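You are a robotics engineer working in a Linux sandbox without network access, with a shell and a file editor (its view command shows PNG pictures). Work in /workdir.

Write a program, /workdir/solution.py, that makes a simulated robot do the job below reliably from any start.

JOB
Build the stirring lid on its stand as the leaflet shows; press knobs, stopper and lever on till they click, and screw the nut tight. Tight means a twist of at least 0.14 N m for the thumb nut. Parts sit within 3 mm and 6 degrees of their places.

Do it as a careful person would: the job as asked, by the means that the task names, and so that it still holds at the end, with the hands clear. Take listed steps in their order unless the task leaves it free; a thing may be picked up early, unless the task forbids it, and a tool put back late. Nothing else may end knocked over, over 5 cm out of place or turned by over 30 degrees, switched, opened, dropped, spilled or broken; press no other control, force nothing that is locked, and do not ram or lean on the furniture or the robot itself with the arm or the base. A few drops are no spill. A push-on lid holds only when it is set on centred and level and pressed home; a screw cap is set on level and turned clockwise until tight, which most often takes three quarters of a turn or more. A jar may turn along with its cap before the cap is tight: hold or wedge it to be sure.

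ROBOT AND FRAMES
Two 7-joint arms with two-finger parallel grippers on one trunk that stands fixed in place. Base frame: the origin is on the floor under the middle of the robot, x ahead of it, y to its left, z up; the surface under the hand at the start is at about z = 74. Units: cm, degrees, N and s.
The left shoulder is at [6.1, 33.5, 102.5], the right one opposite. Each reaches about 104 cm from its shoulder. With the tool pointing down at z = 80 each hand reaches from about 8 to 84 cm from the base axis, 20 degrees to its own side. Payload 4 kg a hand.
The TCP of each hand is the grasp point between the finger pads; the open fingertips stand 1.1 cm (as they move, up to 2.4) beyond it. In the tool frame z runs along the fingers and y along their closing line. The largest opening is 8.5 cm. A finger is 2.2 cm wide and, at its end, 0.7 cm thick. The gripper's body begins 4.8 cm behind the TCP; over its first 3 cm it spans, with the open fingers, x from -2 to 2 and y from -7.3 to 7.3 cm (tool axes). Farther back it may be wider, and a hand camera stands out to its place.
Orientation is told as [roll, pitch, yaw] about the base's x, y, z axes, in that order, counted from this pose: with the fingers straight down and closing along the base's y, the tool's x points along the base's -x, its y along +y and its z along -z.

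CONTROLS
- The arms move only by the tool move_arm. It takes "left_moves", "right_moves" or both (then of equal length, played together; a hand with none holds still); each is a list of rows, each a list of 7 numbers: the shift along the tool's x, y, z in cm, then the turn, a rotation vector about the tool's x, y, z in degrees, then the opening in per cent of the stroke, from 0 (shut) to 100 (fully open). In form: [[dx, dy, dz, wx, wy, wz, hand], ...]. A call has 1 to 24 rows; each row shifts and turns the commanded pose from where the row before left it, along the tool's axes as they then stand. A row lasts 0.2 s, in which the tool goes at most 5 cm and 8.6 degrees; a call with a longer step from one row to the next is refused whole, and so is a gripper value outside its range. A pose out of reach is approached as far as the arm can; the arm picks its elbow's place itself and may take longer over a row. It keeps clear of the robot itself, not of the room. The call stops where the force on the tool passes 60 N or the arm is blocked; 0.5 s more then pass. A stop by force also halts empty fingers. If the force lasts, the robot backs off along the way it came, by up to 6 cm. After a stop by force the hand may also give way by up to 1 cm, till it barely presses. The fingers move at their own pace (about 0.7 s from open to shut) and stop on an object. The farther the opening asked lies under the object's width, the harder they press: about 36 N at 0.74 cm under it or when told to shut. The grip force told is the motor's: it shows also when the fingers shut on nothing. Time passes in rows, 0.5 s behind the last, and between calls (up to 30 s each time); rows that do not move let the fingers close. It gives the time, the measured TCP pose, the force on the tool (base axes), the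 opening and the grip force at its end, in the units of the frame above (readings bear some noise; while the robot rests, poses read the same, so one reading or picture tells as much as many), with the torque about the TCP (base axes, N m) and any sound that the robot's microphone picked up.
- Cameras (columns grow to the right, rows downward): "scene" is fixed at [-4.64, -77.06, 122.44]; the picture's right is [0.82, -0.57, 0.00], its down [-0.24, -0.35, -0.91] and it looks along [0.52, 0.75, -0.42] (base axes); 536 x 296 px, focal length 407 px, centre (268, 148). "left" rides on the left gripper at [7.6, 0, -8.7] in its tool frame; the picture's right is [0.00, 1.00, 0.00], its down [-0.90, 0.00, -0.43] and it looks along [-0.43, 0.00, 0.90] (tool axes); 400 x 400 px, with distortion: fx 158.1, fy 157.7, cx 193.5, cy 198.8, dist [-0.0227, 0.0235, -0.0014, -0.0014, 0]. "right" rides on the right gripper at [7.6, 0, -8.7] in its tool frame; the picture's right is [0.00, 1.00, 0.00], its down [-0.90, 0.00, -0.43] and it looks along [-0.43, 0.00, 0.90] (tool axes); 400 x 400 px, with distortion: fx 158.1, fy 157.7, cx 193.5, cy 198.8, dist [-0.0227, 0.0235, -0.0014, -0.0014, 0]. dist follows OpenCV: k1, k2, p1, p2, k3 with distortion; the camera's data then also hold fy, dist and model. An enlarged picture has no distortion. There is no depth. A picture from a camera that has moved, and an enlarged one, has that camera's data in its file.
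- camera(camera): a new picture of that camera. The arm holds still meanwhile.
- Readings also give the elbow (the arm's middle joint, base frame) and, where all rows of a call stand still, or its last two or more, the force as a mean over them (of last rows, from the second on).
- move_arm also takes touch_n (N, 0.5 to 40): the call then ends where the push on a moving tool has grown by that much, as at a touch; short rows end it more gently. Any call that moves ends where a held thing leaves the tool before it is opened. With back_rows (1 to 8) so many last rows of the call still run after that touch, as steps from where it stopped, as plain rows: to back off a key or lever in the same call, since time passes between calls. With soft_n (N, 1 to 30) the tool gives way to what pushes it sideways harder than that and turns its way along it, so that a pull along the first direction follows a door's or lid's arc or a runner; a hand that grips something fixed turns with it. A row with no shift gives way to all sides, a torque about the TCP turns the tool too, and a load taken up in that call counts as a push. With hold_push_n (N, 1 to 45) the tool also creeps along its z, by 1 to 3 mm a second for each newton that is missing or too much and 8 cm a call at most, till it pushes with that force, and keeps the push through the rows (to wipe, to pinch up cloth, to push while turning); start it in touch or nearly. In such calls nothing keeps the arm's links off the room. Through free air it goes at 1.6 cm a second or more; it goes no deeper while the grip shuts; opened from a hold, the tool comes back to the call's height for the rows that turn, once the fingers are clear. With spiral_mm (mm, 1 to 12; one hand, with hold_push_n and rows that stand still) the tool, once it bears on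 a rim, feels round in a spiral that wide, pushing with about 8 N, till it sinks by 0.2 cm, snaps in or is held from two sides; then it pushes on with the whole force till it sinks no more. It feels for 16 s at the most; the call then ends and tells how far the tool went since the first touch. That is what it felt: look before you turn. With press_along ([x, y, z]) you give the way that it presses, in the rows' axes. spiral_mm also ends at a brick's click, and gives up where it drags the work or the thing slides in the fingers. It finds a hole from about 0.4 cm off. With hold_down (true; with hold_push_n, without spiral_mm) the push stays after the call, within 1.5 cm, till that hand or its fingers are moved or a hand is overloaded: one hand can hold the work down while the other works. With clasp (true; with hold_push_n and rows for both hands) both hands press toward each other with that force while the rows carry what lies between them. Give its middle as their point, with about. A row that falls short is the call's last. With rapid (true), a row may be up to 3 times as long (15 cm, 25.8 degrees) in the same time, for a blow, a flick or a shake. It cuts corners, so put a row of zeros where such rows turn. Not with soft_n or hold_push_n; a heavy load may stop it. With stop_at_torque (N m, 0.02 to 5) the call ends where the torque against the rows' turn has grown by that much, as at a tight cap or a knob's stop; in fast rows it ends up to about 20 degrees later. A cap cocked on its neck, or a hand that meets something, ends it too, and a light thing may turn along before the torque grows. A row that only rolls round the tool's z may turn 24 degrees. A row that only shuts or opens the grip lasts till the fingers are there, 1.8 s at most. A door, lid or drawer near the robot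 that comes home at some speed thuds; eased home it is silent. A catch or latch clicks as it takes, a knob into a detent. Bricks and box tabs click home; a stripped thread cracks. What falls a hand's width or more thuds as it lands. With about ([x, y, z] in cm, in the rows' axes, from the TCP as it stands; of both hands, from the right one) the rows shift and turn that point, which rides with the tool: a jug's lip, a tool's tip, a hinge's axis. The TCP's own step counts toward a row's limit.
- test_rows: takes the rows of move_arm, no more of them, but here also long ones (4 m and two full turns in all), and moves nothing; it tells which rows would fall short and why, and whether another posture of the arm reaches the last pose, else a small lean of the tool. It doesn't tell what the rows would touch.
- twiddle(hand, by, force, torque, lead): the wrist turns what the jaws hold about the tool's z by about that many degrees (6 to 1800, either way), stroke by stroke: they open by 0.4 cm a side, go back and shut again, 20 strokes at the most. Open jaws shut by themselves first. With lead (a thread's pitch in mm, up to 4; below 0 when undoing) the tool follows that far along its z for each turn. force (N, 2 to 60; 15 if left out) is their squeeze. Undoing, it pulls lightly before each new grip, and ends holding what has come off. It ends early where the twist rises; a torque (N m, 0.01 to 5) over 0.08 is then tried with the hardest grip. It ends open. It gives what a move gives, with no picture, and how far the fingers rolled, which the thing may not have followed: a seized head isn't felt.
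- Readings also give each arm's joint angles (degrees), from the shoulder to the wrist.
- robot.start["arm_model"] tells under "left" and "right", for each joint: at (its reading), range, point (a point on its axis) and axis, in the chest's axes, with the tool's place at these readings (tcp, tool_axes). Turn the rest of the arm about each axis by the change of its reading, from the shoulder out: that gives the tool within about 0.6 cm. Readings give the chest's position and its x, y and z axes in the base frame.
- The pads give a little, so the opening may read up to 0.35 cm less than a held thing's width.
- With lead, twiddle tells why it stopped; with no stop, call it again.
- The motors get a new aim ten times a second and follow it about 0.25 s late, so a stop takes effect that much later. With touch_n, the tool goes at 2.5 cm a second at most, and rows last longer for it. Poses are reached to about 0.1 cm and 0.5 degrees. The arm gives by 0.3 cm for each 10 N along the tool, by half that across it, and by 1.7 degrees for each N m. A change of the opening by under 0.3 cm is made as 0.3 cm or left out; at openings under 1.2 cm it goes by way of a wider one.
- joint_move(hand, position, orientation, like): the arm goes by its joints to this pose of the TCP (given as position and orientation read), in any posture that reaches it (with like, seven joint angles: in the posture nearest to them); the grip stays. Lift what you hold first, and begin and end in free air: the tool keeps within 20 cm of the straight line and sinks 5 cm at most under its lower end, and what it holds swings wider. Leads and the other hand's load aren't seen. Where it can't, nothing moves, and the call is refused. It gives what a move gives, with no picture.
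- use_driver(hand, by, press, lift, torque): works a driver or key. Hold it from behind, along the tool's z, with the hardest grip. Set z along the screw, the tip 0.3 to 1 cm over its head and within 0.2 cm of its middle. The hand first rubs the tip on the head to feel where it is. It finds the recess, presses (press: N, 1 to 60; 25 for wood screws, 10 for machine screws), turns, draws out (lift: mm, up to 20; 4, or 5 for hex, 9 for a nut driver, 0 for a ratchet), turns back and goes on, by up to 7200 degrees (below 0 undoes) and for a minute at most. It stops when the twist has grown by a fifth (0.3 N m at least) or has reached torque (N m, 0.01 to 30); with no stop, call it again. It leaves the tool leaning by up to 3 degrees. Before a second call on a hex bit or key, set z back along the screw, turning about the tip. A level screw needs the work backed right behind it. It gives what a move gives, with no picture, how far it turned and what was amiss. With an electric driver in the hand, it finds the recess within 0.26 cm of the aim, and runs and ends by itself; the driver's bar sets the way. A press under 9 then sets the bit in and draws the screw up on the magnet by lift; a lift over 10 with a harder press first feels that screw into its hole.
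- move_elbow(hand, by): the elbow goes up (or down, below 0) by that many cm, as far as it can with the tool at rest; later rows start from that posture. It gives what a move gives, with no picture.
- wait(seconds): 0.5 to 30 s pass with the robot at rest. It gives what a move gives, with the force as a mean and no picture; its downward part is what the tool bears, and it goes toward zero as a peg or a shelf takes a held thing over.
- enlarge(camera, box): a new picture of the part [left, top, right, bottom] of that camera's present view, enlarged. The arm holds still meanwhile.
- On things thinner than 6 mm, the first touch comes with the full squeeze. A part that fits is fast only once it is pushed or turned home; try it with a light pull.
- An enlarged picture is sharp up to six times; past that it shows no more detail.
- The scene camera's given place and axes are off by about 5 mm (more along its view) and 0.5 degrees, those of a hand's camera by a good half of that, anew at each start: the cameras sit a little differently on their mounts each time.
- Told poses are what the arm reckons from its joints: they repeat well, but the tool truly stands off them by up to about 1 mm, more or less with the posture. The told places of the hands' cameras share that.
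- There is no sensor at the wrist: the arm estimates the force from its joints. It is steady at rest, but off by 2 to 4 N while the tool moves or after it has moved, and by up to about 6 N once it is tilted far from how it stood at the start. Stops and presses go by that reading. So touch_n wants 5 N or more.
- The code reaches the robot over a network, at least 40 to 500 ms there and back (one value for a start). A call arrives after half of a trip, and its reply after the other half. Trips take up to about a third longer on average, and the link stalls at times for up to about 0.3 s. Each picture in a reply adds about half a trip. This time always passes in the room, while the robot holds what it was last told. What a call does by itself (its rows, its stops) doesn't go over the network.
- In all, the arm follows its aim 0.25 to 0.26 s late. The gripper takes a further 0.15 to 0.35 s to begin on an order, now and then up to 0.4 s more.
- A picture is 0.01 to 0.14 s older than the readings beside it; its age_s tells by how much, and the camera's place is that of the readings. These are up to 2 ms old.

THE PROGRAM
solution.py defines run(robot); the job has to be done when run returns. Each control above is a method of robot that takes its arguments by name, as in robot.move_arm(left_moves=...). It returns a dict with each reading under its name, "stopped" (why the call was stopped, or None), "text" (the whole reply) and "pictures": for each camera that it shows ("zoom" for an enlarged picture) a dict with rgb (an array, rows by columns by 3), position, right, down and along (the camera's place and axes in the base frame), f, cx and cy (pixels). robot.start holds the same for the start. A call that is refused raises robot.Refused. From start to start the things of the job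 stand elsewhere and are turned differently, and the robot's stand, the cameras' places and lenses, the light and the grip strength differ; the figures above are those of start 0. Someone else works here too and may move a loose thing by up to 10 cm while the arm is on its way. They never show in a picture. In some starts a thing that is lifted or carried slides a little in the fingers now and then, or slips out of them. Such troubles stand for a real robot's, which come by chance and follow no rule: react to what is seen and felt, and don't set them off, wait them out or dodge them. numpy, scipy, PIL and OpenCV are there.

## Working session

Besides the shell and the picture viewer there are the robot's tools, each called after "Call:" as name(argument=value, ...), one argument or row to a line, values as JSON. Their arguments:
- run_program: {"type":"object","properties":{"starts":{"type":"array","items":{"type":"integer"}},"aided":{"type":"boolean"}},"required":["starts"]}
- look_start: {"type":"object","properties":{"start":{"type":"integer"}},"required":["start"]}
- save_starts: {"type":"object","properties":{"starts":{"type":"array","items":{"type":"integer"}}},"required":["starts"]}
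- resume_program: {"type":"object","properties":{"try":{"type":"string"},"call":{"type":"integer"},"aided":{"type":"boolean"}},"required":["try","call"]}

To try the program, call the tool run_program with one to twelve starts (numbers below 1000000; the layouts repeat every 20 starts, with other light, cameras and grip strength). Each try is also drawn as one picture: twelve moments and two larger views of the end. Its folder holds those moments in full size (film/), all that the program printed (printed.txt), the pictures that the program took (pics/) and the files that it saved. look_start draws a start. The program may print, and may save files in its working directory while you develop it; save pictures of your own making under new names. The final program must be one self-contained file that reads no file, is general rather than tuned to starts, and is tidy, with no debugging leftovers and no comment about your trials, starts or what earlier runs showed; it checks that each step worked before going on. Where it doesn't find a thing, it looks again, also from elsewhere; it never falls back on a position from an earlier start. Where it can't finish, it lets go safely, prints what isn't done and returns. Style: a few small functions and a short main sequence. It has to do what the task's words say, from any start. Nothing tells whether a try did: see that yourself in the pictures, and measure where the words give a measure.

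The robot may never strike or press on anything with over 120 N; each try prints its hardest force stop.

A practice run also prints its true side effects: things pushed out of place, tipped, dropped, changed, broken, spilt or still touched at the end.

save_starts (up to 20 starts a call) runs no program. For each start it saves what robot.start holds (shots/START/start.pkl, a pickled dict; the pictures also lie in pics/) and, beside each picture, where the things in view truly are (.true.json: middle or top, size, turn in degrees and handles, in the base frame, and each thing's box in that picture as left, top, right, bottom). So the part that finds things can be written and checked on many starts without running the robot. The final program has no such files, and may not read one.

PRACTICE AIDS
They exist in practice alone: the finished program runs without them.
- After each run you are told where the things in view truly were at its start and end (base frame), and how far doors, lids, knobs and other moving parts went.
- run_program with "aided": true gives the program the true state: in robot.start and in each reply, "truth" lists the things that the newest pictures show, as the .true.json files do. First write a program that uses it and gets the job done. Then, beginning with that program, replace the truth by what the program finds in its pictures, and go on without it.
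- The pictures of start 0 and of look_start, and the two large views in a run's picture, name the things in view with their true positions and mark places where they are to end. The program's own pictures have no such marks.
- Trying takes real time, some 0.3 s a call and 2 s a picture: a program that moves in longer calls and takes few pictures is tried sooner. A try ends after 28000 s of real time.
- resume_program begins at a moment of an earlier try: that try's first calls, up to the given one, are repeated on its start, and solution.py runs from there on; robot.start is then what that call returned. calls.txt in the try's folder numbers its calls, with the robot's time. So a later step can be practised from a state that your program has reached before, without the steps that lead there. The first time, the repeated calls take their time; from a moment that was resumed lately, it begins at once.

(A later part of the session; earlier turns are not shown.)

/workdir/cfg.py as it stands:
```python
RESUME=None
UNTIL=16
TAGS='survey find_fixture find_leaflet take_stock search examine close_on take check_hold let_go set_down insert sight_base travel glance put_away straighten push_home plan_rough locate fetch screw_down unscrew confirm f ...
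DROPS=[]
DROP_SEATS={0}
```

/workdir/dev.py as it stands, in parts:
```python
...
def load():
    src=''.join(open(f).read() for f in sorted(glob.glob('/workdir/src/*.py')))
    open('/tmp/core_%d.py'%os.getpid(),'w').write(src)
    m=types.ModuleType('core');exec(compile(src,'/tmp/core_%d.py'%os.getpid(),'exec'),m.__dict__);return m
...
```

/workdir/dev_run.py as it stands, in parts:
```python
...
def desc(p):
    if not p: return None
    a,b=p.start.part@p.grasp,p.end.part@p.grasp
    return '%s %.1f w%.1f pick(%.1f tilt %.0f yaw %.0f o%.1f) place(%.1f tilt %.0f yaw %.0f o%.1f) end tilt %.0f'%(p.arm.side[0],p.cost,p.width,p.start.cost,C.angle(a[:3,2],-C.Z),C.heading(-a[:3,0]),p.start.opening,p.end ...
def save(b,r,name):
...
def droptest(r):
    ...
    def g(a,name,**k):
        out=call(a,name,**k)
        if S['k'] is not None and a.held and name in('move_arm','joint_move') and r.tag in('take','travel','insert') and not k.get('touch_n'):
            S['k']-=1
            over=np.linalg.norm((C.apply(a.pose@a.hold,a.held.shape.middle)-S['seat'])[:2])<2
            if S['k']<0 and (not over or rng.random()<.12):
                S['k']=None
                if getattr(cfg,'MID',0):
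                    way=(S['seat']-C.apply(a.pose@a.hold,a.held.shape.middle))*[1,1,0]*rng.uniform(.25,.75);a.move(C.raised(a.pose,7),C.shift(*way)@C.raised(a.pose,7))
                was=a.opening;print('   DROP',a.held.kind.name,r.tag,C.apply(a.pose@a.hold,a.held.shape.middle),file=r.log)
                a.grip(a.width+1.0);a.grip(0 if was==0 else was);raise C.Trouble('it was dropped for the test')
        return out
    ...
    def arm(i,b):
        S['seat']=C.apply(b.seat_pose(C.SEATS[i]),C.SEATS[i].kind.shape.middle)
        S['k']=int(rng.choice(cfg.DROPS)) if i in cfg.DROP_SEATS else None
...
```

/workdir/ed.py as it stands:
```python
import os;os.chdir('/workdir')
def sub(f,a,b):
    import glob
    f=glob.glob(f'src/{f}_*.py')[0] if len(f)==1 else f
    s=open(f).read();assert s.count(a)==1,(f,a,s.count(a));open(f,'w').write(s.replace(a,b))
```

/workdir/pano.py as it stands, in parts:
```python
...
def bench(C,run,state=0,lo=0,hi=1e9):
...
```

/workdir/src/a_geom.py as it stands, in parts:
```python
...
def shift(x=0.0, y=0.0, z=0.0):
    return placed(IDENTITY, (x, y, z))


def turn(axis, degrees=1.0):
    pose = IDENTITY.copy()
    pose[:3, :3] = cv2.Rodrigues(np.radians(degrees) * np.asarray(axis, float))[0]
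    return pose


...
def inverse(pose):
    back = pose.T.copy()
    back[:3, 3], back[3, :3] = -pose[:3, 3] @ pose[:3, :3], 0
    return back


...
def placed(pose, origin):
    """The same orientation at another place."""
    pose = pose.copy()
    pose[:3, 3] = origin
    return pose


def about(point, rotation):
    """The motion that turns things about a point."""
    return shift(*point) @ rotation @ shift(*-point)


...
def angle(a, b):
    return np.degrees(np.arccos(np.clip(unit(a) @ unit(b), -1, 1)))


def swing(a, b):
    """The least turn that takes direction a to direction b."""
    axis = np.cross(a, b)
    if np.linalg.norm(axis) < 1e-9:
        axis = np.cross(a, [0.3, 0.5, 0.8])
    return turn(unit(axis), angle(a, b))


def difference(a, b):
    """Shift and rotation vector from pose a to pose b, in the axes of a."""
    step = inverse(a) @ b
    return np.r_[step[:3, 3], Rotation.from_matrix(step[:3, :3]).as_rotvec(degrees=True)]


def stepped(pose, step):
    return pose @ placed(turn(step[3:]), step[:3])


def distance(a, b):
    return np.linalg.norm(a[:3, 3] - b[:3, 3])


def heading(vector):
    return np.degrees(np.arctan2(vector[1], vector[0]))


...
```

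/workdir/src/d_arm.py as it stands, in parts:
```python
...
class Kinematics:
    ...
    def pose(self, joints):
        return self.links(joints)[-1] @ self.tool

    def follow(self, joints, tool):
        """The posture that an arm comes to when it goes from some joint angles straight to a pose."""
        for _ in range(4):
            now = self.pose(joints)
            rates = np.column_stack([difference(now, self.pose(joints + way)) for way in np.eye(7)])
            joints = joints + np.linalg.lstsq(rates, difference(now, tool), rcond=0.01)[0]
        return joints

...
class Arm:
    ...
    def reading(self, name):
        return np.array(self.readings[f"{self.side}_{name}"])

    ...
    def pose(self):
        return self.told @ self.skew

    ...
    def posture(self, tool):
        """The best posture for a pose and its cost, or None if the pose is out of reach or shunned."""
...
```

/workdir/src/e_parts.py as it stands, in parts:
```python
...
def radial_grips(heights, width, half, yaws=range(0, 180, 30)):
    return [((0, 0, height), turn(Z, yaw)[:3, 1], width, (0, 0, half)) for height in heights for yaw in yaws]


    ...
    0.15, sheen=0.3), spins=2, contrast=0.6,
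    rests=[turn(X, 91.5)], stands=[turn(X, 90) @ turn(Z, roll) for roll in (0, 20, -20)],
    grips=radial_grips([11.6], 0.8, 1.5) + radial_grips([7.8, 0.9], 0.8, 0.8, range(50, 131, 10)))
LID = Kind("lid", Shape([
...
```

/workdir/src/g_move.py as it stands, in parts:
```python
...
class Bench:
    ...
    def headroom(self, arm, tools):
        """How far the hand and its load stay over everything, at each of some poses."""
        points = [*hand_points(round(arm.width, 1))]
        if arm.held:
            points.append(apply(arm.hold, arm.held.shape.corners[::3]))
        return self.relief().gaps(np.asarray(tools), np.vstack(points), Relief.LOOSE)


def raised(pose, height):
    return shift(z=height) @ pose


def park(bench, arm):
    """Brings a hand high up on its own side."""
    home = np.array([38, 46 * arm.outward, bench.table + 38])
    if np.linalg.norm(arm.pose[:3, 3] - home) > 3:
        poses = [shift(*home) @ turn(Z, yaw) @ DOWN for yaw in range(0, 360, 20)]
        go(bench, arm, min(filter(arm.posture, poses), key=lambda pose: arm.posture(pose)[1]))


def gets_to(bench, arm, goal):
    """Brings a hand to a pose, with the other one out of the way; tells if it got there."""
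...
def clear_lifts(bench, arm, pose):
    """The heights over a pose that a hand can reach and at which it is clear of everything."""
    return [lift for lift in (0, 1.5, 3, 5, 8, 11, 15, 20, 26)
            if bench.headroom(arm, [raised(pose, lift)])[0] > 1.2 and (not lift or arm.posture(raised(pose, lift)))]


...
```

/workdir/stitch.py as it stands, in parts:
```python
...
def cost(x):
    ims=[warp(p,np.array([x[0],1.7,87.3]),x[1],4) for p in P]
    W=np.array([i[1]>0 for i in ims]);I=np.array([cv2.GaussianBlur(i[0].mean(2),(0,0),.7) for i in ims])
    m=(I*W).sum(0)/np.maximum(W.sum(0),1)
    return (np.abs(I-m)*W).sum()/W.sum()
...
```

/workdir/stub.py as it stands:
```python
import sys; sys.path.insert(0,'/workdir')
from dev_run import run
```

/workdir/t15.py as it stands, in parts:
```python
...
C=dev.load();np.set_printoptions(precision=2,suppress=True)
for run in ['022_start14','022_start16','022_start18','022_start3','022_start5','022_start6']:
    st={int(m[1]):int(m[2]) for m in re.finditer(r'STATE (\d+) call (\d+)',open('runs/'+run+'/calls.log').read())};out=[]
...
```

```bash
cd /workdir && python - <<'E'
import json,os,numpy as np
t0=0;out=[]
for l in open('runs/030_start37/calls.txt'):
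    w=l.split();n=int(w[0]);dt=float(w[1])-t0;t0=float(w[1])
    if 876<=n<=1030: out.append('%d%s%.1f'%(n,w[3][0],dt))
print(' '.join(out))
E
```

```text
876j2.2 877j2.0 878m1.0 879j3.3 880j2.6 881m1.0 882e0.1 883j3.3 884m1.0 885e0.1 886m1.9 887e0.2 888m30.0 889j2.5 890j2.5 891m1.0 892m1.3 893j2.8 894j2.7 895m2.6 896e0.1 897m1.2 898m2.8 899m1.2 900m1.7 901e0.1 902j5.6 903j5.3 904m1.0 905e0.2 906m1.2 907m2.5 908m1.2 909m1.8 910m1.6 911j3.5 912j3.4 913m1.2 914e0.1 915j3.2 916m1.0 917e0.2 918m1.7 919e0.1 920m4.6 921j4.1 922m1.2 923e0.1 924m21.1 925j2.9 926m1.0 927j3.0 928j2.8 929j3.0 930m1.4 931e0.1 932m1.2 933m2.8 934m1.4 935m1.6 936e0.2 937j6.5 938m1.0 939e0.1 940m1.2 941m2.3 942m1.2 943m1.6 944m1.5 945j2.8 946m1.0 947j2.3 948j2.2 949m1.1 950e0.1 951j3.2 952m1.0 953e0.1 954m1.7 955e0.1 956m2.6 957j4.7 958m1.2 959e0.1 960m1.2 961j2.0 962j1.9 963m1.0 964e0.1 965m3.1 966j2.1 967j2.0 968m1.0 969j2.6 970j2.5 971m1.2 972e0.1 973m1.2 974m2.8 975m1.4 976m1.6 977e0.2 978m6.9 979e0.1 980m1.2 981m2.2 982m1.7 983m1.8 984j3.1 985m2.1 986e0.2 987m1.4 988m1.7 989m2.0 990j2.3 991j2.6 992m1.0 993j2.4 994m2.3 995j2.8 996j2.9 997j2.8 998m1.0 999j3.4 1000m1.0 1001e0.2 1002m1.5 1003m1.0 1004j2.2 1005j2.1 1006m1.0 1007j2.5 1008j2.5 1009m1.2 1010e0.1 1011m1.2 1012m3.0 1013m1.4 1014m1.6 1015e0.2 1016m2.9 1017e0.2 1018e0.2 1019m1.1 1020e0.2 1021e0.2 1022m1.1 1023m1.9 1024t57.7 1025t58.1 1026t66.8 1027t12.1 1028m0.8 1029m1.7 1030e0.1
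```

```bash
cd /workdir && cat > solution.py <<'E'
def run(robot):
    print(robot.start.get("text")[:900])
E
```

```text
(no output)
```

Call:
resume_program(
  try="030_start37",
  call=984,
)

```text
start 37: the program ran to its end; ended at 1609 s after 0 calls; force stops 0; side effects: none; picture: runs/036_start37/film.png
truly, at the start (base frame, cm): stirring paddle middle [46.4, 25.7, 81.9], turned -90.0 degrees; pouring lid middle [35.9, 29.7, 76.6], turned 81.0 degrees; spout shutter middle [42.4, -12.9, 76.4], turned -90.0 degrees; short spring middle [41.6, -22.0, 75.8], turned -163.0 degrees; link frame middle [46.5, 36.5, 76.3], turned -90.0 degrees; shaft seal middle [36.9, -7.7, 75.6], turned -90.0 degrees; long spring middle [40.4, -17.9, 76.1], turned -175.0 degrees; thrust washer middle [42.4, -7.7, 76.1], turned -90.0 degrees; drive bar middle [47.4, -10.0, 75.7], turned -90.0 degrees; clamp knob middle [26.3, -9.0, 75.0], turned -149.0 degrees; clamp knob middle [34.0, -14.2, 75.9], turned 177.0 degrees; clamp knob middle [44.2, -16.8, 75.9], turned -77.0 degrees; clamp knob middle [31.2, -30.4, 74.7], turned 178.0 degrees; vent stopper middle [32.6, -7.8, 75.8], turned -80.0 degrees; thumb lever middle [47.4, -21.0, 76.7], turned -90.0 degrees; thumb nut middle [23.9, -11.1, 74.8], turned -131.0 degrees
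truly, at the end (base frame, cm): stirring paddle middle [42.9, 9.0, 81.8], turned -90.0 degrees; pouring lid middle [42.9, 6.3, 82.9], turned -90.0 degrees; spout shutter middle [42.9, 13.1, 84.5], turned -90.0 degrees; short spring middle [43.0, -0.3, 84.0], turned -87.0 degrees; link frame middle [42.9, 8.8, 85.4], turned -91.0 degrees; shaft seal middle [42.9, 9.0, 84.0], turned -78.0 degrees; long spring middle [42.9, 9.0, 85.3], turned -176.0 degrees; thrust washer middle [42.9, 9.0, 86.4], turned -23.0 degrees; drive bar middle [42.9, 9.1, 87.1], turned -90.0 degrees; clamp knob middle [46.7, 6.0, 83.8], turned -48.0 degrees; clamp knob middle [46.7, 12.0, 83.8], turned 66.0 degrees; clamp knob middle [39.1, 12.0, 83.8], turned -101.0 degrees; clamp knob middle [39.1, 6.0, 83.8], turned 53.0 degrees; vent stopper middle [46.5, 9.0, 83.9], turned 154.0 degrees; thumb lever middle [42.9, 1.9, 84.3], turned -90.0 degrees; thumb nut middle [29.5, 9.0, 74.8], turned 147.0 degrees
time: 1609.2
left_position: [37.18, 23.41, 95.75]
left_orientation: [7.6, -5.9, -169.8]
left_force: [1.5, 0.9, 0.8]
left_moment: [-0.01, 0.21, 0.05]
left_gripper_width: 3.64
left_grasp_force: 0.0
left_joint angles: [23.7, 10.7, 18.1, 113.7, -14.1, 60.5, -8.8]
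left_elbow: [13.51, 30.28, 143.78]
right_position: [28.04, 8.23, 80.54]
right_orientation: [0.0, 60.1, -150.2]
right_force: [3.3, 0.6, -2.5]
right_moment: [0.29, -0.18, 0.24]
right_gripper_width: 3.67
right_grasp_force: 0.1
right_joint angles: [56.6, 72.1, -50.0, 135.7, 123.2, 107.9, -165.9]
right_elbow: [28.61, -0.1, 115.91]
chest position: [0.0, 0.0, 102.48]
chest axes: [[1.0, 0.0, 0.0], [0.0, 1.0, 0.0], [0.0, 0.0, 1.0]]
```

```bash
cd /workdir && cp stub.py solution.py && cat > t16.py <<'E'
import dev,pano,numpy as np
C=dev.load();np.set_printoptions(precision=1,suppress=True,linewidth=200)
b,V=pano.bench(C,'031_start37',15,0,100)
b.one(C.NUT).pose=C.shift(29.5,9,74)
a=b.arms[1];a.readings.update({'right_position':[28.04,8.23,80.54],'right_orientation':[0,60.1,-150.2],'right_gripper_width':3.67,'right_joint angles':[56.6,72.1,-50,135.7,123.2,107.9,-165.9]})
for lift in (0,1.5,3,5,8,11,15,20,26):
    p=C.raised(a.pose,lift);print(lift,b.headroom(a,[p]),a.posture(p))
def call(name,**k): print('CALL',name,{x:y for x,y in k.items() if x!='right_moves'});raise SystemExit
a.call=call
cj=C.cross_by_joints
def f(bench,arm,up,over,goal):
    first,last=arm.kinematics.follow(arm.reading("joint angles"),up),arm.posture(over)[0]
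    room=bench.headroom(arm,[arm.kinematics.pose(j) for j in np.linspace(first,last,40)]);print('cj',up[2,3],over[2,3],first,last,room.min(),room[8:-8].min())
    return cj(bench,arm,up,over,goal)
C.cross_by_joints=f
C.park(b,a);print('returned')
E
python t16.py 2>&1 | tail -40
```

```text
0 [2.8] (array([  58. ,   68.6,  -47.7,  137. ,  121.4,  104.6, -167.8]), np.float64(4.236400319557484))
1.5 [4.3] (array([  57.3,   66.2,  -49.5,  137.6,  119.7,  103.9, -166.4]), np.float64(3.9943744976501883))
3 [5.8] (array([  59.2,   60.9,  -46.9,  138. ,  117.4,   98.6, -167.2]), np.float64(3.487202930224363))
5 [7.8] None
8 [10.8] None
11 [13.8] None
15 [17.8] None
20 [22.8] None
26 [28.8] None
cj 80.54 111.96185155882335 [  56.6   72.1  -50.   135.7  123.1  107.8 -165.7] [ -22.1    4.3    0.    88.5    0.    87.2 -137.9] -3.556433043855918 2.5794843805054626
cj 80.54 113.46185155882335 [  56.6   72.1  -50.   135.7  123.1  107.8 -165.7] [ -22.1    4.2    0.    85.9    0.    89.9 -137.9] -3.4191378310080296 2.3214208730995125
cj 82.04 111.96185155882335 [  56.    69.7  -51.8  136.3  121.3  107.1 -164.4] [ -22.1    4.3    0.    88.5    0.    87.2 -137.9] -2.2763577085453903 3.5975719767999124
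cj 80.54 114.96185155882335 [  56.6   72.1  -50.   135.7  123.1  107.8 -165.7] [ -22.1    4.3   -0.    83.1    0.    92.7 -137.9] -3.2863298251133415 2.6419422613240755
cj 82.04 113.46185155882335 [  56.    69.7  -51.8  136.3  121.3  107.1 -164.4] [ -22.1    4.2    0.    85.9    0.    89.9 -137.9] -2.1388529851012947 3.3146609268563196
cj 83.54 111.96185155882335 [  55.3   67.3  -53.6  136.6  119.6  106.2 -163. ] [ -22.1    4.3    0.    88.5    0.    87.2 -137.9] -1.0030797142126602 5.802468098076261
cj 82.04 114.96185155882335 [  56.    69.7  -51.8  136.3  121.3  107.1 -164.4] [ -22.1    4.3   -0.    83.1    0.    92.7 -137.9] -2.0058015172455015 3.6355556177489774
cj 83.54 113.46185155882335 [  55.3   67.3  -53.6  136.6  119.6  106.2 -163. ] [ -22.1    4.2    0.    85.9    0.    89.9 -137.9] -0.8652528048702095 4.925788476215672
cj 80.54 116.96185155882335 [  56.6   72.1  -50.   135.7  123.1  107.8 -165.7] [ -22.1    4.5    0.    79.2    0.    96.3 -137.9] -3.1158243473328326 3.055793524842798
cj 83.54 114.96185155882335 [  55.3   67.3  -53.6  136.6  119.6  106.2 -163. ] [ -22.1    4.3   -0.    83.1    0.    92.7 -137.9] -0.7318361560608793 4.62512512239114
cj 82.04 116.96185155882335 [  56.    69.7  -51.8  136.3  121.3  107.1 -164.4] [ -22.1    4.5    0.    79.2    0.    96.3 -137.9] -1.8349186608198522 4.050088898409044
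cj 80.54 119.96185155882335 [  56.6   72.1  -50.   135.7  123.1  107.8 -165.7] [ -22.1    5.1   -0.    72.9    0.   102.  -137.9] -2.8729653182159183 3.649971184190946
cj 83.54 116.96185155882335 [  55.3   67.3  -53.6  136.6  119.6  106.2 -163. ] [ -22.1    4.5    0.    79.2    0.    96.3 -137.9] -0.5603988581301564 5.040823533642296
cj 82.04 119.96185155882335 [  56.    69.7  -51.8  136.3  121.3  107.1 -164.4] [ -22.1    5.1   -0.    72.9    0.   102.  -137.9] -1.5913789991152356 4.645681544826942
cj 80.54 122.96185155882335 [  56.6   72.1  -50.   135.7  123.1  107.8 -165.7] [ -22.1    6.3   -0.    66.     0.   107.8 -137.9] -2.643717144140936 4.668878499660082
cj 83.54 119.96185155882335 [  55.3   67.3  -53.6  136.6  119.6  106.2 -163. ] [ -22.1    5.1   -0.    72.9    0.   102.  -137.9] -0.3158784894503128 5.6386296751140605
cj 82.04 122.96185155882335 [  56.    69.7  -51.8  136.3  121.3  107.1 -164.4] [ -22.1    6.3   -0.    66.     0.   107.8 -137.9] -1.3613062914272689 5.213675788606707
cj 83.54 122.96185155882335 [  55.3   67.3  -53.6  136.6  119.6  106.2 -163. ] [ -22.1    6.3   -0.    66.     0.   107.8 -137.9] -0.08463338202668069 6.209415051186326
returned
```

```bash
cd /workdir && cat > solution.py <<'E'
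def run(robot):
    print(robot.start.get("text")[:1200])
E
```

```text
(no output)
```

Call:
resume_program(
  try="030_start37",
  call=988,
)

```text
start 37: the program ran to its end; ended at 1615 s after 0 calls; force stops 0; side effects: none; picture: runs/037_start37/film.png
truly, at the start (base frame, cm): stirring paddle middle [46.4, 25.7, 81.9], turned -90.0 degrees; pouring lid middle [35.9, 29.7, 76.6], turned 81.0 degrees; spout shutter middle [42.4, -12.9, 76.4], turned -90.0 degrees; short spring middle [41.6, -22.0, 75.8], turned -163.0 degrees; link frame middle [46.5, 36.5, 76.3], turned -90.0 degrees; shaft seal middle [36.9, -7.7, 75.6], turned -90.0 degrees; long spring middle [40.4, -17.9, 76.1], turned -175.0 degrees; thrust washer middle [42.4, -7.7, 76.1], turned -90.0 degrees; drive bar middle [47.4, -10.0, 75.7], turned -90.0 degrees; clamp knob middle [26.3, -9.0, 75.0], turned -149.0 degrees; clamp knob middle [34.0, -14.2, 75.9], turned 177.0 degrees; clamp knob middle [44.2, -16.8, 75.9], turned -77.0 degrees; clamp knob middle [31.2, -30.4, 74.7], turned 178.0 degrees; vent stopper middle [32.6, -7.8, 75.8], turned -80.0 degrees; thumb lever middle [47.4, -21.0, 76.7], turned -90.0 degrees; thumb nut middle [23.9, -11.1, 74.8], turned -131.0 degrees
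truly, at the end (base frame, cm): stirring paddle middle [42.9, 9.0, 81.8], turned -90.0 degrees; pouring lid middle [42.9, 6.3, 82.9], turned -90.0 degrees; spout shutter middle [42.9, 13.1, 84.5], turned -90.0 degrees; short spring middle [43.0, -0.3, 84.0], turned -87.0 degrees; link frame middle [42.9, 8.8, 85.4], turned -91.0 degrees; shaft seal middle [42.9, 9.0, 84.0], turned -78.0 degrees; long spring middle [42.9, 9.0, 85.3], turned -176.0 degrees; thrust washer middle [42.9, 9.0, 86.4], turned -23.0 degrees; drive bar middle [42.9, 9.1, 87.1], turned -90.0 degrees; clamp knob middle [46.7, 6.0, 83.8], turned -48.0 degrees; clamp knob middle [46.7, 12.0, 83.8], turned 66.0 degrees; clamp knob middle [39.1, 12.0, 83.8], turned -101.0 degrees; clamp knob middle [39.1, 6.0, 83.8], turned 53.0 degrees; vent stopper middle [46.5, 9.0, 83.9], turned 154.0 degrees; thumb lever middle [42.9, 1.9, 84.3], turned -90.0 degrees; thumb nut middle [29.5, 9.0, 74.8], turned 147.0 degrees
time: 1614.5
left_position: [19.55, 13.77, 84.35]
left_orientation: [-0.4, -15.3, -149.9]
left_force: [2.2, 0.9, 2.8]
left_moment: [-0.11, 0.2, -0.09]
left_gripper_width: 3.64
left_grasp_force: 0.0
left_joint angles: [42.0, 17.1, 7.1, 137.9, -28.0, 35.3, -40.7]
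left_elbow: [15.61, 25.08, 142.68]
right_position: [28.55, 5.61, 86.83]
right_orientation: [8.5, 59.2, -135.7]
right_force: [2.5, -1.1, -2.8]
right_moment: [0.45, -0.21, 0.24]
right_gripper_width: 3.67
right_grasp_force: 0.1
right_joint angles: [45.5, 71.7, -68.7, 145.0, 121.6, 117.4, -149.0]
right_elbow: [34.51, -5.3, 116.31]
right hand out of reach, approached as far as the arm can: row 2 (row 2: joint 4, 6 at its end (1 is at the shoulder); short by 2.6 cm and 7.0 degrees)
right joints allow a turn about the tool's z of: [20.0, -330.0]
chest position: [0.0, 0.0, 102.48]
chest axes: [[1.0, 0.0, 0.0], [0.0, 1.0, 0.0], [0.0, 0.0, 1.0]]
```

Call:
resume_program(
  try="030_start37",
  call=990,
)

```text
start 37: the simulator could not run this start; take another
```

Call:
resume_program(
  try="030_start37",
  call=989,
)

```text
start 37: the program ran to its end; ended at 1616 s after 0 calls; force stops 0; side effects: none; picture: runs/039_start37/film.png
truly, at the start (base frame, cm): stirring paddle middle [46.4, 25.7, 81.9], turned -90.0 degrees; pouring lid middle [35.9, 29.7, 76.6], turned 81.0 degrees; spout shutter middle [42.4, -12.9, 76.4], turned -90.0 degrees; short spring middle [41.6, -22.0, 75.8], turned -163.0 degrees; link frame middle [46.5, 36.5, 76.3], turned -90.0 degrees; shaft seal middle [36.9, -7.7, 75.6], turned -90.0 degrees; long spring middle [40.4, -17.9, 76.1], turned -175.0 degrees; thrust washer middle [42.4, -7.7, 76.1], turned -90.0 degrees; drive bar middle [47.4, -10.0, 75.7], turned -90.0 degrees; clamp knob middle [26.3, -9.0, 75.0], turned -149.0 degrees; clamp knob middle [34.0, -14.2, 75.9], turned 177.0 degrees; clamp knob middle [44.2, -16.8, 75.9], turned -77.0 degrees; clamp knob middle [31.2, -30.4, 74.7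], turned 178.0 degrees; vent stopper middle [32.6, -7.8, 75.8], turned -80.0 degrees; thumb lever middle [47.4, -21.0, 76.7], turned -90.0 degrees; thumb nut middle [23.9, -11.1, 74.8], turned -131.0 degrees
truly, at the end (base frame, cm): stirring paddle middle [42.9, 9.0, 81.8], turned -90.0 degrees; pouring lid middle [42.9, 6.3, 82.9], turned -90.0 degrees; spout shutter middle [42.9, 13.1, 84.5], turned -90.0 degrees; short spring middle [43.0, -0.3, 84.0], turned -87.0 degrees; link frame middle [42.9, 8.8, 85.4], turned -91.0 degrees; shaft seal middle [42.9, 9.0, 84.0], turned -78.0 degrees; long spring middle [42.9, 9.0, 85.3], turned -176.0 degrees; thrust washer middle [42.9, 9.0, 86.4], turned -23.0 degrees; drive bar middle [42.9, 9.1, 87.1], turned -90.0 degrees; clamp knob middle [46.7, 6.0, 83.8], turned -48.0 degrees; clamp knob middle [46.7, 12.0, 83.8], turned 66.0 degrees; clamp knob middle [39.1, 12.0, 83.8], turned -101.0 degrees; clamp knob middle [39.1, 6.0, 83.8], turned 53.0 degrees; vent stopper middle [46.5, 9.0, 83.9], turned 154.0 degrees; thumb lever middle [42.9, 1.9, 84.3], turned -90.0 degrees; thumb nut middle [29.5, 9.0, 74.8], turned 147.0 degrees
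time: 1616.3
left_position: [19.27, 7.92, 83.05]
left_orientation: [-0.5, -8.9, -111.4]
left_force: [1.9, 2.0, 1.0]
left_moment: [-0.02, 0.31, 0.14]
left_gripper_width: 3.64
left_grasp_force: 0.0
left_joint angles: [68.2, 18.4, 18.4, 138.8, -36.0, 23.8, -86.4]
left_elbow: [11.51, 20.68, 142.28]
right_position: [30.21, 2.13, 85.8]
right_orientation: [16.0, 56.8, -131.2]
right_force: [2.8, -4.1, -3.4]
right_moment: [0.58, -0.33, 0.54]
right_gripper_width: 3.64
right_grasp_force: 0.1
right_joint angles: [44.1, 72.8, -67.7, 147.5, 118.3, 119.0, -149.8]
right_elbow: [35.41, -5.9, 115.51]
left joints allow a turn about the tool's z of: [360.0, -120.0]
chest position: [-0.01, -0.06, 102.49]
chest axes: [[1.0, -0.0002, -0.0001], [0.0002, 1.0, 0.0004], [0.0001, -0.0004, 1.0]]
stops so far: 1
stopped in row 6 (right hand): the arm was blocked (hand on the other arm); the commanded pose is now the measured one
```

```bash
cd /workdir && cp stub.py solution.py && cat > tpark.py <<'E'
"""offline: can the arms get to and away from the poses that the planner allows?"""
import dev,pano,numpy as np,sys,time
from scipy.spatial.transform import Rotation
C=dev.load();np.set_printoptions(precision=1,suppress=True,linewidth=200)
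def put(a,T,j):
    T=T@C.inverse(a.skew)
    a.readings.update({a.side+'_position':T[:3,3].copy(),a.side+'_orientation':Rotation.from_matrix((T@C.DOWN)[:3,:3]).as_euler('xyz',degrees=True),a.side+'_joint angles':np.array(j)})
LIM=[0]
def call(a,name,**k):
    if name=='joint_move':
        T=np.eye(4);T[:3,:3]=Rotation.from_euler('xyz',k['orientation'],degrees=True).as_matrix();put(a,C.placed(T@C.DOWN,k['position'])@a.skew,k['like'])
    else:
        T,j=a.told,a.reading('joint angles')
        for r in k[a.side+'_moves']:
            T=C.stepped(T,np.array(r[:6]));j=a.kinematics.follow(j,T)
            LIM[0]=max(LIM[0],(j-a.kinematics.range[:,1]).max(),(a.kinematics.range[:,0]-j).max())
        put(a,T@a.skew,j)
    return dict(stopped=None,text='')
C.Arm.call=call
rng=np.random.default_rng(1);n=0;S=dict(away=0,to=0,lim=0);t0=time.time()
for run,st in(('031_start37',15),('031_start36',4),('022_start16',9)):
    b,V=pano.bench(C,run,st,0,100);x,y=b.one(C.STAND).pose[:2,3]
    def home(a):
        poses=[C.shift(38,46*a.outward,b.table+38)@C.turn(C.Z,w)@C.DOWN for w in range(0,360,20)];p=min(filter(a.posture,poses),key=lambda p:a.posture(p)[1]);put(a,p,a.posture(p)[0])
    for a in b.arms: home(a);a.readings[a.side+'_gripper_width']=3.6
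    k=0
    while k<int(sys.argv[1]):
        a=b.arms[rng.integers(2)];p=(x-13.5,y,0) if rng.random()<.5 else (x+rng.uniform(-21,10),y+rng.uniform(-42,30),0)
        T=C.shift(*p)@C.shift(z=b.table+2.5)@C.turn(C.Z,rng.uniform(0,360))@C.turn(C.Y,rng.choice([0,15,-15,30,-30,45,-45,60,60,-60]))@C.DOWN;U=C.raised(T,4)
        if not(a.posture(T) and a.posture(U)) or b.headroom(a,[U])[0]<2: continue
        k+=1;n+=1;a.shunned=[];LIM[0]=0
        to=C.gets_to(b,a,U);a.shunned=[];l1=LIM[0];LIM[0]=0;put(a,U,a.posture(U)[0]);C.park(b,a);away=np.linalg.norm(a.pose[:3,3]-[38,46*a.outward,b.table+38])<3
        S['to']+=not to;S['away']+=not away;S['lim']+=max(l1,LIM[0])>0
        if not(to and away) or max(l1,LIM[0])>0: print(a.side,U[:3,3],'tilt %.0f yaw %.0f'%(C.angle(U[:3,2],-C.Z),C.heading(-U[:3,0])),'cost %.1f'%a.posture(U)[1],to,away,'over %.0f %.0f'%(l1,LIM[0]))
        home(a)
print(n,S,'%.0fs'%(time.time()-t0))
E
python tpark.py 150 | tail -40
```

```text
left [29.4  8.9 80.5] tilt 60 yaw -148 cost 1.0 False True over 0 0
left [29.4  8.9 80.5] tilt 60 yaw -158 cost 1.5 False True over 0 0
left [29.4  8.9 80.5] tilt 60 yaw -162 cost 1.8 False False over 0 0
left [29.4  9.1 80.5] tilt 60 yaw -163 cost 2.0 False False over 0 0
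right [29.5  9.  80.5] tilt 60 yaw -177 cost 1.6 False True over 0 0
left [30.8  7.  80.5] tilt 60 yaw -170 cost 4.4 False False over 0 0
left [29.5  9.  80.5] tilt 45 yaw -153 cost 0.8 True True over 0 0
right [29.5  9.  80.5] tilt 60 yaw -175 cost 1.2 True False over 0 0
450 {'away': 4, 'to': 6, 'lim': np.int64(1)} 282s
```

```bash
cd /workdir && python - <<'E'
from ed import sub
sub('g','''                       for yaw in range(0, 360, 15) for pitch in (0, -15, 15, -30, 30)])
''','''                       for yaw in range(0, 360, 15) for pitch in (0, -15, 15, -30, 30)])
# Ways out of a pose: how far the hand rises, and what share of its lean it gives up meanwhile.
EXITS = [*itertools.product((0, 1.5, 3, 5, 8, 11, 15, 20, 26), [0]), *itertools.product((3, 8), (0.4, 0.8))]
''')
sub('g','''    """Brings a hand high up on its own side."""
    home = np.array([38, 46 * arm.outward, bench.table + 38])
    if np.linalg.norm(arm.pose[:3, 3] - home) > 3:
        poses = [shift(*home) @ turn(Z, yaw) @ DOWN for yaw in range(0, 360, 20)]
        go(bench, arm, min(filter(arm.posture, poses), key=lambda pose: arm.posture(pose)[1]))
''','''    """Brings a hand high up on its own side; tells if it is there."""
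    home = shift(38, 46 * arm.outward, bench.table + 38)
    for _ in range(3):
        if distance(arm.pose, home) > 3:
            poses = [home @ turn(Z, yaw) @ DOWN for yaw in range(0, 360, 20)]
            go(bench, arm, min(filter(arm.posture, poses), key=lambda pose: arm.posture(pose)[1]))
    return distance(arm.pose, home) <= 3
''')
sub('g','''    park(bench, bench.arms[arm is bench.arms[0]])
    if go(bench, arm, goal):
        return True
    park(bench, arm)
    if go(bench, arm, goal):
        return True
''','''    if not park(bench, bench.arms[arm is bench.arms[0]]):
        return False
    if go(bench, arm, goal) or (park(bench, arm) and go(bench, arm, goal)):
        return True
''')
sub('g','''def clear_lifts(bench, arm, pose):
    """The heights over a pose that a hand can reach and at which it is clear of everything."""
    return [lift for lift in (0, 1.5, 3, 5, 8, 11, 15, 20, 26)
            if bench.headroom(arm, [raised(pose, lift)])[0] > 1.2 and (not lift or arm.posture(raised(pose, lift)))]
''','''def exits(bench, arm, pose):
    """Yields the poses over a pose that a hand can reach and in which it is clear of everything, each with its cost."""
    lean = difference(pose, about(pose[:3, 3], swing(pose[:3, 2], -Z)) @ pose)
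    for lift, share in EXITS:
        way = [raised(stepped(pose, done * share * lean), done * lift) for done in np.linspace(0, 1, 8 if share else 2)]
        room = bench.headroom(arm, way)
        if room[-1] > 1.2 and room.min() >= min(room[0], 1.0) and (not lift or arm.posture(way[-1])):
            yield lift + 60 * share, way[-1]
''')
sub('g','''    lifts = itertools.product(clear_lifts(bench, arm, now), clear_lifts(bench, arm, goal))
    for up, over in sorted(lifts, key=sum):
        if cross(bench, arm, raised(now, up), raised(goal, over), goal):
''','''    ways = itertools.product(exits(bench, arm, arm.pose), exits(bench, arm, goal))
    for (_, up), (_, over) in sorted(ways, key=lambda way: way[0][0] + way[1][0]):
        if cross(bench, arm, up, over, goal):
''')
sub('g','''    now, final = arm.pose, arm.posture(goal)
''','''    final = arm.posture(goal)
''')
E
python tpark.py 150 | tail; python t16.py | tail -1
```

```text
left [29.4  8.9 80.5] tilt 60 yaw -158 cost 1.5 True True over 9 0
left [29.4  8.9 80.5] tilt 60 yaw -162 cost 2.3 True True over 10 0
left [29.4  9.1 80.5] tilt 60 yaw -163 cost 2.5 True True over 3 0
left [30.8  7.  80.5] tilt 60 yaw -170 cost 5.0 True True over 12 26
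left [29.5  9.  80.5] tilt 45 yaw -153 cost 0.8 True True over 0 0
450 {'away': 0, 'to': 0, 'lim': np.int64(5)} 268s
CALL move_arm {}
```

```bash
cd /workdir && python - <<'E'
from ed import sub
sub('g','(not lift or arm.posture(way[-1])):','(not lift or all(map(arm.posture, way[1:]))):')
E
python tpark.py 150 | tail; python t16.py | tail -1
```

```text
left [29.4  8.9 80.5] tilt 60 yaw -158 cost 1.5 False True over 0 0
left [29.4  8.9 80.5] tilt 60 yaw -162 cost 1.8 False False over 0 0
left [29.4  9.1 80.5] tilt 60 yaw -163 cost 2.0 False False over 0 0
right [29.5  9.  80.5] tilt 60 yaw -177 cost 1.6 False True over 0 0
left [30.8  7.  80.5] tilt 60 yaw -170 cost 4.4 False False over 0 0
left [29.5  9.  80.5] tilt 45 yaw -153 cost 0.8 True True over 0 0
450 {'away': 3, 'to': 5, 'lim': np.int64(1)} 250s
returned
```

```bash
cd /workdir && cat > t17.py <<'E'
import dev,pano,numpy as np,itertools
C=dev.load();np.set_printoptions(precision=0,suppress=True,linewidth=200)
b,V=pano.bench(C,'031_start37',15,0,100);b.one(C.NUT).pose=C.shift(29.5,9,74)
for a in b.arms: a.readings[a.side+'_gripper_width']=3.6
print(b.arms[0].kinematics.range.T,b.arms[0].kinematics.lengths)
for s,x,y,yaw in((0,29.4,9,-158),(0,29.4,9,-163),(1,29.5,9,-177),(0,30.8,7,-170),(1,28.04,8.23,-150.2)):
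    a=b.arms[s];pose=C.shift(x,y,80.5)@C.turn(C.Z,yaw)@C.turn(C.Y,60)@C.DOWN;print(a.side,yaw,a.posture(pose))
    lean=C.difference(pose,C.about(pose[:3,3],C.swing(pose[:3,2],-C.Z))@pose);ok=[]
    for lift,share,ahead,inward in itertools.product((3,8),(0,.4,.8),(0,4),(-6,0,6)):
        way=[C.shift(d*ahead,-d*inward*a.outward,d*lift)@C.stepped(pose,d*share*lean) for d in np.linspace(0,1,8)]
        room=b.headroom(a,way);P=''.join('+' if a.posture(w) else '-' for w in way)
        if (lift,share,ahead,inward)==(8,.8,0,0): print('   ',P,room)
        if '-' not in P and room.min()>1: ok.append((lift,share,ahead,inward))
    print('  ',ok)
E
python t17.py
```

```text
[[-175. -126. -175.    2. -175. -117. -175.]
 [ 175.  126.  175.  145.  175.  117.  175.]] [42. 31. 31.]
left -158 (array([ 117.,   60.,   34.,  126.,   44.,   36., -157.]), np.float64(1.404313840640619))
    ++--++++ [ 3.  4.  5.  6.  7.  8.  9. 10.]
   [(3, 0, 0, -6), (3, 0, 0, 0), (3, 0, 0, 6), (3, 0, 4, -6), (3, 0, 4, 6), (3, 0.4, 4, -6), (3, 0.4, 4, 6), (3, 0.8, 0, -6), (3, 0.8, 4, -6), (3, 0.8, 4, 0), (3, 0.8, 4, 6), (8, 0, 4, 6), (8, 0.8, 4, -6), (8, 0.8, 4, 0), (8, 0.8, 4, 6)]
left -163 (array([ 119.,   60.,   34.,  130.,   53.,   32., -165.]), np.float64(2.4411620692865323))
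    +---++++ [ 3.  4.  5.  6.  7.  8.  9. 10.]
   [(3, 0, 0, 6), (3, 0, 4, 6), (3, 0.4, 4, 6), (3, 0.8, 4, -6), (3, 0.8, 4, 0), (3, 0.8, 4, 6), (8, 0.8, 4, -6)]
right -177 (array([ 118.,   61.,   34.,  114.,   63.,   34., -155.]), np.float64(3.8856702925445163))
    ++++++++ [ 3.  4.  5.  6.  7.  8.  9. 10.]
   [(3, 0, 0, 0), (3, 0, 0, 6), (3, 0, 4, 6), (3, 0.4, 0, 0), (3, 0.4, 0, 6), (3, 0.4, 4, -6), (3, 0.4, 4, 0), (3, 0.4, 4, 6), (3, 0.8, 0, -6), (3, 0.8, 0, 0), (3, 0.8, 0, 6), (3, 0.8, 4, -6), (3, 0.8, 4, 0), (3, 0.8, 4, 6), (8, 0, 0, 6), (8, 0, 4, 6), (8, 0.4, 0, 6), (8, 0.4, 4, 0), (8, 0.4, 4, 6), (8, 0.8, 0, 0), (8, 0.8, 0, 6), (8, 0.8, 4, -6), (8, 0.8, 4, 0), (8, 0.8, 4, 6)]
left -170 (array([ 58.,  68., -48., 132.,  86., 103., 168.]), np.float64(6.104541065705281))
    ++-+++++ [ 3.  4.  5.  6.  7.  8.  9. 10.]
   [(3, 0.8, 0, 6), (3, 0.8, 4, 6), (8, 0.8, 4, 6)]
right -150.2 (array([110.,  58.,  23., 137., 130.,  50., 155.]), np.float64(2.4653689893689457))
    ++--++++ [ 3.  4.  5.  6.  7.  8.  9. 11.]
   [(3, 0, 0, 0), (3, 0, 0, 6), (3, 0, 4, 0), (3, 0, 4, 6), (3, 0.4, 0, -6), (3, 0.4, 4, -6), (3, 0.4, 4, 0), (3, 0.4, 4, 6), (3, 0.8, 0, -6), (3, 0.8, 0, 0), (3, 0.8, 4, -6), (3, 0.8, 4, 0), (3, 0.8, 4, 6), (8, 0, 4, 0), (8, 0.4, 4, -6), (8, 0.4, 4, 0), (8, 0.8, 4, -6), (8, 0.8, 4, 0), (8, 0.8, 4, 6)]
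```

```bash
cd /workdir && python - <<'E'
from ed import sub
sub('g','''        way = [raised(stepped(pose, done * share * lean), done * lift) for done in np.linspace(0, 1, 8 if share else 2)]
        room = bench.headroom(arm, way)
        if room[-1] > 1.2 and room.min() >= min(room[0], 1.0) and (not lift or all(map(arm.posture, way[1:]))):
            yield lift + 60 * share, way[-1]
''','''        way = [shift(5 * share * done, 0, lift * done) @ stepped(pose, share * done * lean)
               for done in np.linspace(0, 1, 8 if share else 2)]
        room = bench.headroom(arm, way)
        if room[-1] > 1.2 and room.min() >= min(room[0], 1.0) and (not lift or arm.posture(way[-1])):
            yield lift + 60 * share + 20 * sum(not arm.posture(between) for between in way[1:-1]), way[-1]
''')
sub('g','''# Ways out of a pose: how far the hand rises, and what share of its lean it gives up meanwhile.''','''# Ways out of a pose: how far the hand rises, and what share of its lean it gives up as it draws away from the trunk.''')
sub('i','''            known[key] = 0.4 * max(posture[1] for posture in postures) if all(postures) else np.inf
''','''            known[key] = 0.4 * max(posture[1] for posture in postures) if all(postures) else np.inf
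            known[key] += 2.0 * (all(postures) and not arm.posture(raised(tool, lift + 6)))
''')
sub('i','''    """The reach that suits an arm best, with the cost of its posture added."""''','''    """The reach that suits an arm best, with the cost of its posture added, and more if it cannot rise freely."""''')
E
python tpark.py 150 | tail; python t16.py | tail -1; cat tplan.py
```

```text
left [29.4  8.9 80.5] tilt 60 yaw -158 cost 1.5 True True over 7 0
left [29.4  9.1 80.5] tilt 60 yaw -163 cost 2.5 True True over 6 0
left [30.8  7.  80.5] tilt 60 yaw -170 cost 5.0 True True over 9 59
left [29.5  9.  80.5] tilt 45 yaw -153 cost 0.8 True True over 0 0
450 {'away': 0, 'to': 0, 'lim': np.int64(4)} 296s
CALL move_arm {}
"""offline: can every part be taken from any fallen pose? tplan.py run kinds [n] [where]"""
import dev,pano,sys,numpy as np,time,pickle,glob,types
C=dev.load();np.set_printoptions(precision=1,suppress=True)
def light(run,state):
    run=glob.glob('/workdir/runs/'+run)[0];D=pickle.load(open(f'{run}/state_{state}.pkl','rb'));K=dev.kinds(C)
    st=pickle.load(open('/workdir/shots/0/start.pkl','rb'));st={**st,**D['readings'],**D['model']}
    b=C.Bench(types.SimpleNamespace(start=st));b.table=D['table'];b.unseen=0.
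    for n,d in D['things']: t=C.Thing(K[n]);vars(t).update(d);b.things.append(t)
    return b
def lay(b,t,tilt,yaw,xy):
    pose=C.turn(C.Z,yaw)@tilt;pose=C.placed(pose,np.r_[xy,100]-C.foot(t.shape,pose));P=C.apply(pose,np.vstack([t.shape.skin,t.shape.corners]))
    H=b.relief(t).height(P,0)
    if np.ptp(H)>.05: return None
    return C.raised(pose,H.max()-100)
TILTS={'paddle':[C.turn(C.X,91.5)],'drive bar':[np.eye(4),C.turn(C.X,90),C.turn(C.Y,10)@C.turn(C.X,90)],'link frame':[np.eye(4)],'lid':[np.eye(4)]}
if __name__=='__main__':
  rng=np.random.default_rng(0);runs=[r[14:] for r in sorted(glob.glob('/workdir/runs/'+sys.argv[1]+'*'))];where=sys.argv[4] if len(sys.argv)>4 else 'table'
  for i in map(int,sys.argv[2].split(',')):
    seat=C.SEATS[i];k=seat.kind;tilts=TILTS.get(k.name,k.rests+k.leans*(k is C.LEVER))
    for j,tilt in enumerate(tilts):
        res=[];t0=time.time()
        while len(res)<int(sys.argv[3]):
            b=light(rng.choice(runs),i);t=next(t for t in b.all(k) if not t.fitted);s=b.one(C.STAND).pose[:2,3]
            xy=s+(rng.uniform([-22,-38],[8,38]) if where=='table' else rng.uniform(-5,5,2));yaw=rng.uniform(0,360)
            t.pose=lay(b,t,tilt,yaw,xy)
            if t.pose is None or (t.middle[2]>b.table+4)!=(where=='lid'): continue
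            out=''
            for _ in range(6):
                if C.plan_seating(b,t,seat): out+='S';break
                p=C.plan_regrasp(b,t)
                if p: out+='g'
                else:
                    try: p=C.plan_rough(b,t);out+='r'
                    except C.Trouble: out+='!';break
                t.pose=p.end.part
                if k is C.LEVER and t.pose[2,2]>.9: t.pose=lay(b,t,k.rests[1],C.heading(t.pose[:3,0]),t.middle[:2])
                elif t.pose[2,2]>.8: t.pose=lay(b,t,np.eye(4),C.heading(t.pose[:3,0]),t.middle[:2])
                if t.pose is None: t.pose=p.end.part
            res.append(out if out[-1]=='S' else '%s@%s,%d'%(out,(xy-s).round().astype(int),yaw))
        print(k.name,j,'t%d'%C.angle(tilt[:3,2],C.Z),*res,'%.0fs'%(time.time()-t0),flush=True)
```

```bash
cd /workdir && python - <<'E'
from ed import sub
sub('e','''    rests=[turn(X, 91.5)], stands=[turn(X, 90) @ turn(Z, roll) for roll in (0, 20, -20)],
    grips=radial_grips([11.6], 0.8, 1.5) + radial_grips([7.8, 0.9], 0.8, 0.8, range(50, 131, 10)))''',
'''    rests=[turn(X, 91.5), turn(Y, 111.4)], leans=[turn(X, 100) @ turn(Z, roll) for roll in (45, -45)],
    stands=[turn(X, 90) @ turn(Z, roll) for roll in (0, 20, -20)] + [turn(Y, 105) @ turn(Z, 20)],
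    grips=radial_grips([11.6], 0.8, 1.5) + radial_grips([7.8, 0.9], 0.8, 0.8, range(0, 180, 10)))''')
s=open('tplan.py').read().replace("'paddle':[C.turn(C.X,91.5)]","'paddle':[C.turn(C.X,91.5),C.turn(C.Y,111.4)]");open('tplan.py','w').write(s)
E
sed -n 112,130p runs/030_start33/calls.txt | tr '\n' ';'; timeout 550 python tplan.py 022 0 10
```

```text
112 162.4 s enlarge;113 162.5 s enlarge;114 162.6 s enlarge;115 162.7 s enlarge;116 162.8 s enlarge;117 165.3 s joint_move;118 166.3 s move_arm;119 166.4 s enlarge;120 166.5 s enlarge;121 166.6 s enlarge;122 166.7 s enlarge;123 166.8 s enlarge;124 166.9 s enlarge;125 168.6 s move_arm;126 170.7 s joint_move;127 172.9 s joint_move;128 173.9 s move_arm;129 173.9 s enlarge;130 174.0 s enlarge;paddle 0 t91 gS gS gS gS gS gS gS gS gS gS 45s
paddle 1 t111 S gS S gS S gS gS gS gS gS 155s
```

```bash
cd /workdir && sed -i 's/^UNTIL=.*/UNTIL=2/' cfg.py && cat solution.py
```

```text
import sys; sys.path.insert(0,'/workdir')
from dev_run import run
```

Call:
resume_program(
  try="030_start33",
  call=116,
  aided=true,
)

```text
start 33: the program ran to its end; ended at 3064 s after 1774 calls; force stops 0; side effects: none; picture: runs/040_start33/film.png
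truly, at the start (base frame, cm): stirring paddle middle [52.8, 34.6, 81.9], turned -96.0 degrees; pouring lid middle [39.6, 36.1, 76.6], turned -176.0 degrees; spout shutter middle [52.4, -7.9, 76.4], turned -90.0 degrees; short spring middle [42.9, -14.2, 75.8], turned -121.0 degrees; link frame middle [53.9, 45.3, 76.3], turned -96.0 degrees; shaft seal middle [37.1, -7.1, 75.0], turned -91.0 degrees; long spring middle [54.2, -12.3, 76.1], turned 89.0 degrees; thrust washer middle [52.4, -2.7, 76.1], turned -90.0 degrees; drive bar middle [57.4, -5.0, 75.7], turned -90.0 degrees; clamp knob middle [36.7, 1.2, 75.0], turned 137.0 degrees; clamp knob middle [43.4, -10.0, 75.9], turned -60.0 degrees; clamp knob middle [50.1, -13.4, 75.9], turned 20.0 degrees; clamp knob middle [47.3, -0.1, 75.9], turned -29.0 degrees; vent stopper middle [50.3, -22.6, 74.6], turned -114.0 degrees; thumb lever middle [57.4, -16.0, 76.7], turned -90.0 degrees; thumb nut middle [36.8, -20.9, 75.4], turned -107.0 degrees
truly, at the end (base frame, cm): stirring paddle middle [56.5, 11.7, 81.9], turned -78.0 degrees; pouring lid middle [39.6, 36.1, 76.6], turned -176.0 degrees; spout shutter middle [52.4, -7.9, 76.4], turned -90.0 degrees; short spring middle [42.9, -14.2, 75.8], turned -121.0 degrees; link frame middle [53.9, 45.3, 76.3], turned -96.0 degrees; shaft seal middle [37.1, -7.1, 75.0], turned -91.0 degrees; long spring middle [54.2, -12.3, 76.1], turned 89.0 degrees; thrust washer middle [52.4, -2.7, 76.1], turned -90.0 degrees; drive bar middle [57.4, -5.0, 75.7], turned -90.0 degrees; clamp knob middle [36.7, 1.2, 75.0], turned 137.0 degrees; clamp knob middle [43.4, -10.0, 75.9], turned -60.0 degrees; clamp knob middle [50.1, -13.4, 75.9], turned 20.0 degrees; clamp knob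 middle [47.3, -0.1, 75.9], turned -29.0 degrees; vent stopper middle [50.3, -22.6, 74.6], turned -114.0 degrees; thumb lever middle [57.4, -16.0, 76.7], turned -90.0 degrees; thumb nut middle [36.8, -20.9, 75.4], turned -107.0 degrees
Trying again, as the paddle does not go down on its seat.
Trying again, as the paddle slipped in the fingers.
Trying again, as the paddle lies where it cannot be taken.
Trying again, as the paddle is not to be seen.
Trying again, as the paddle is not to be seen.
Trying again, as the paddle is not to be seen.
Trying again, as the paddle is not to be seen.
Trying again, as the paddle is not to be seen.
FAILED 0 the paddle does not get to its place
trouble the paddle does not get to its place
```

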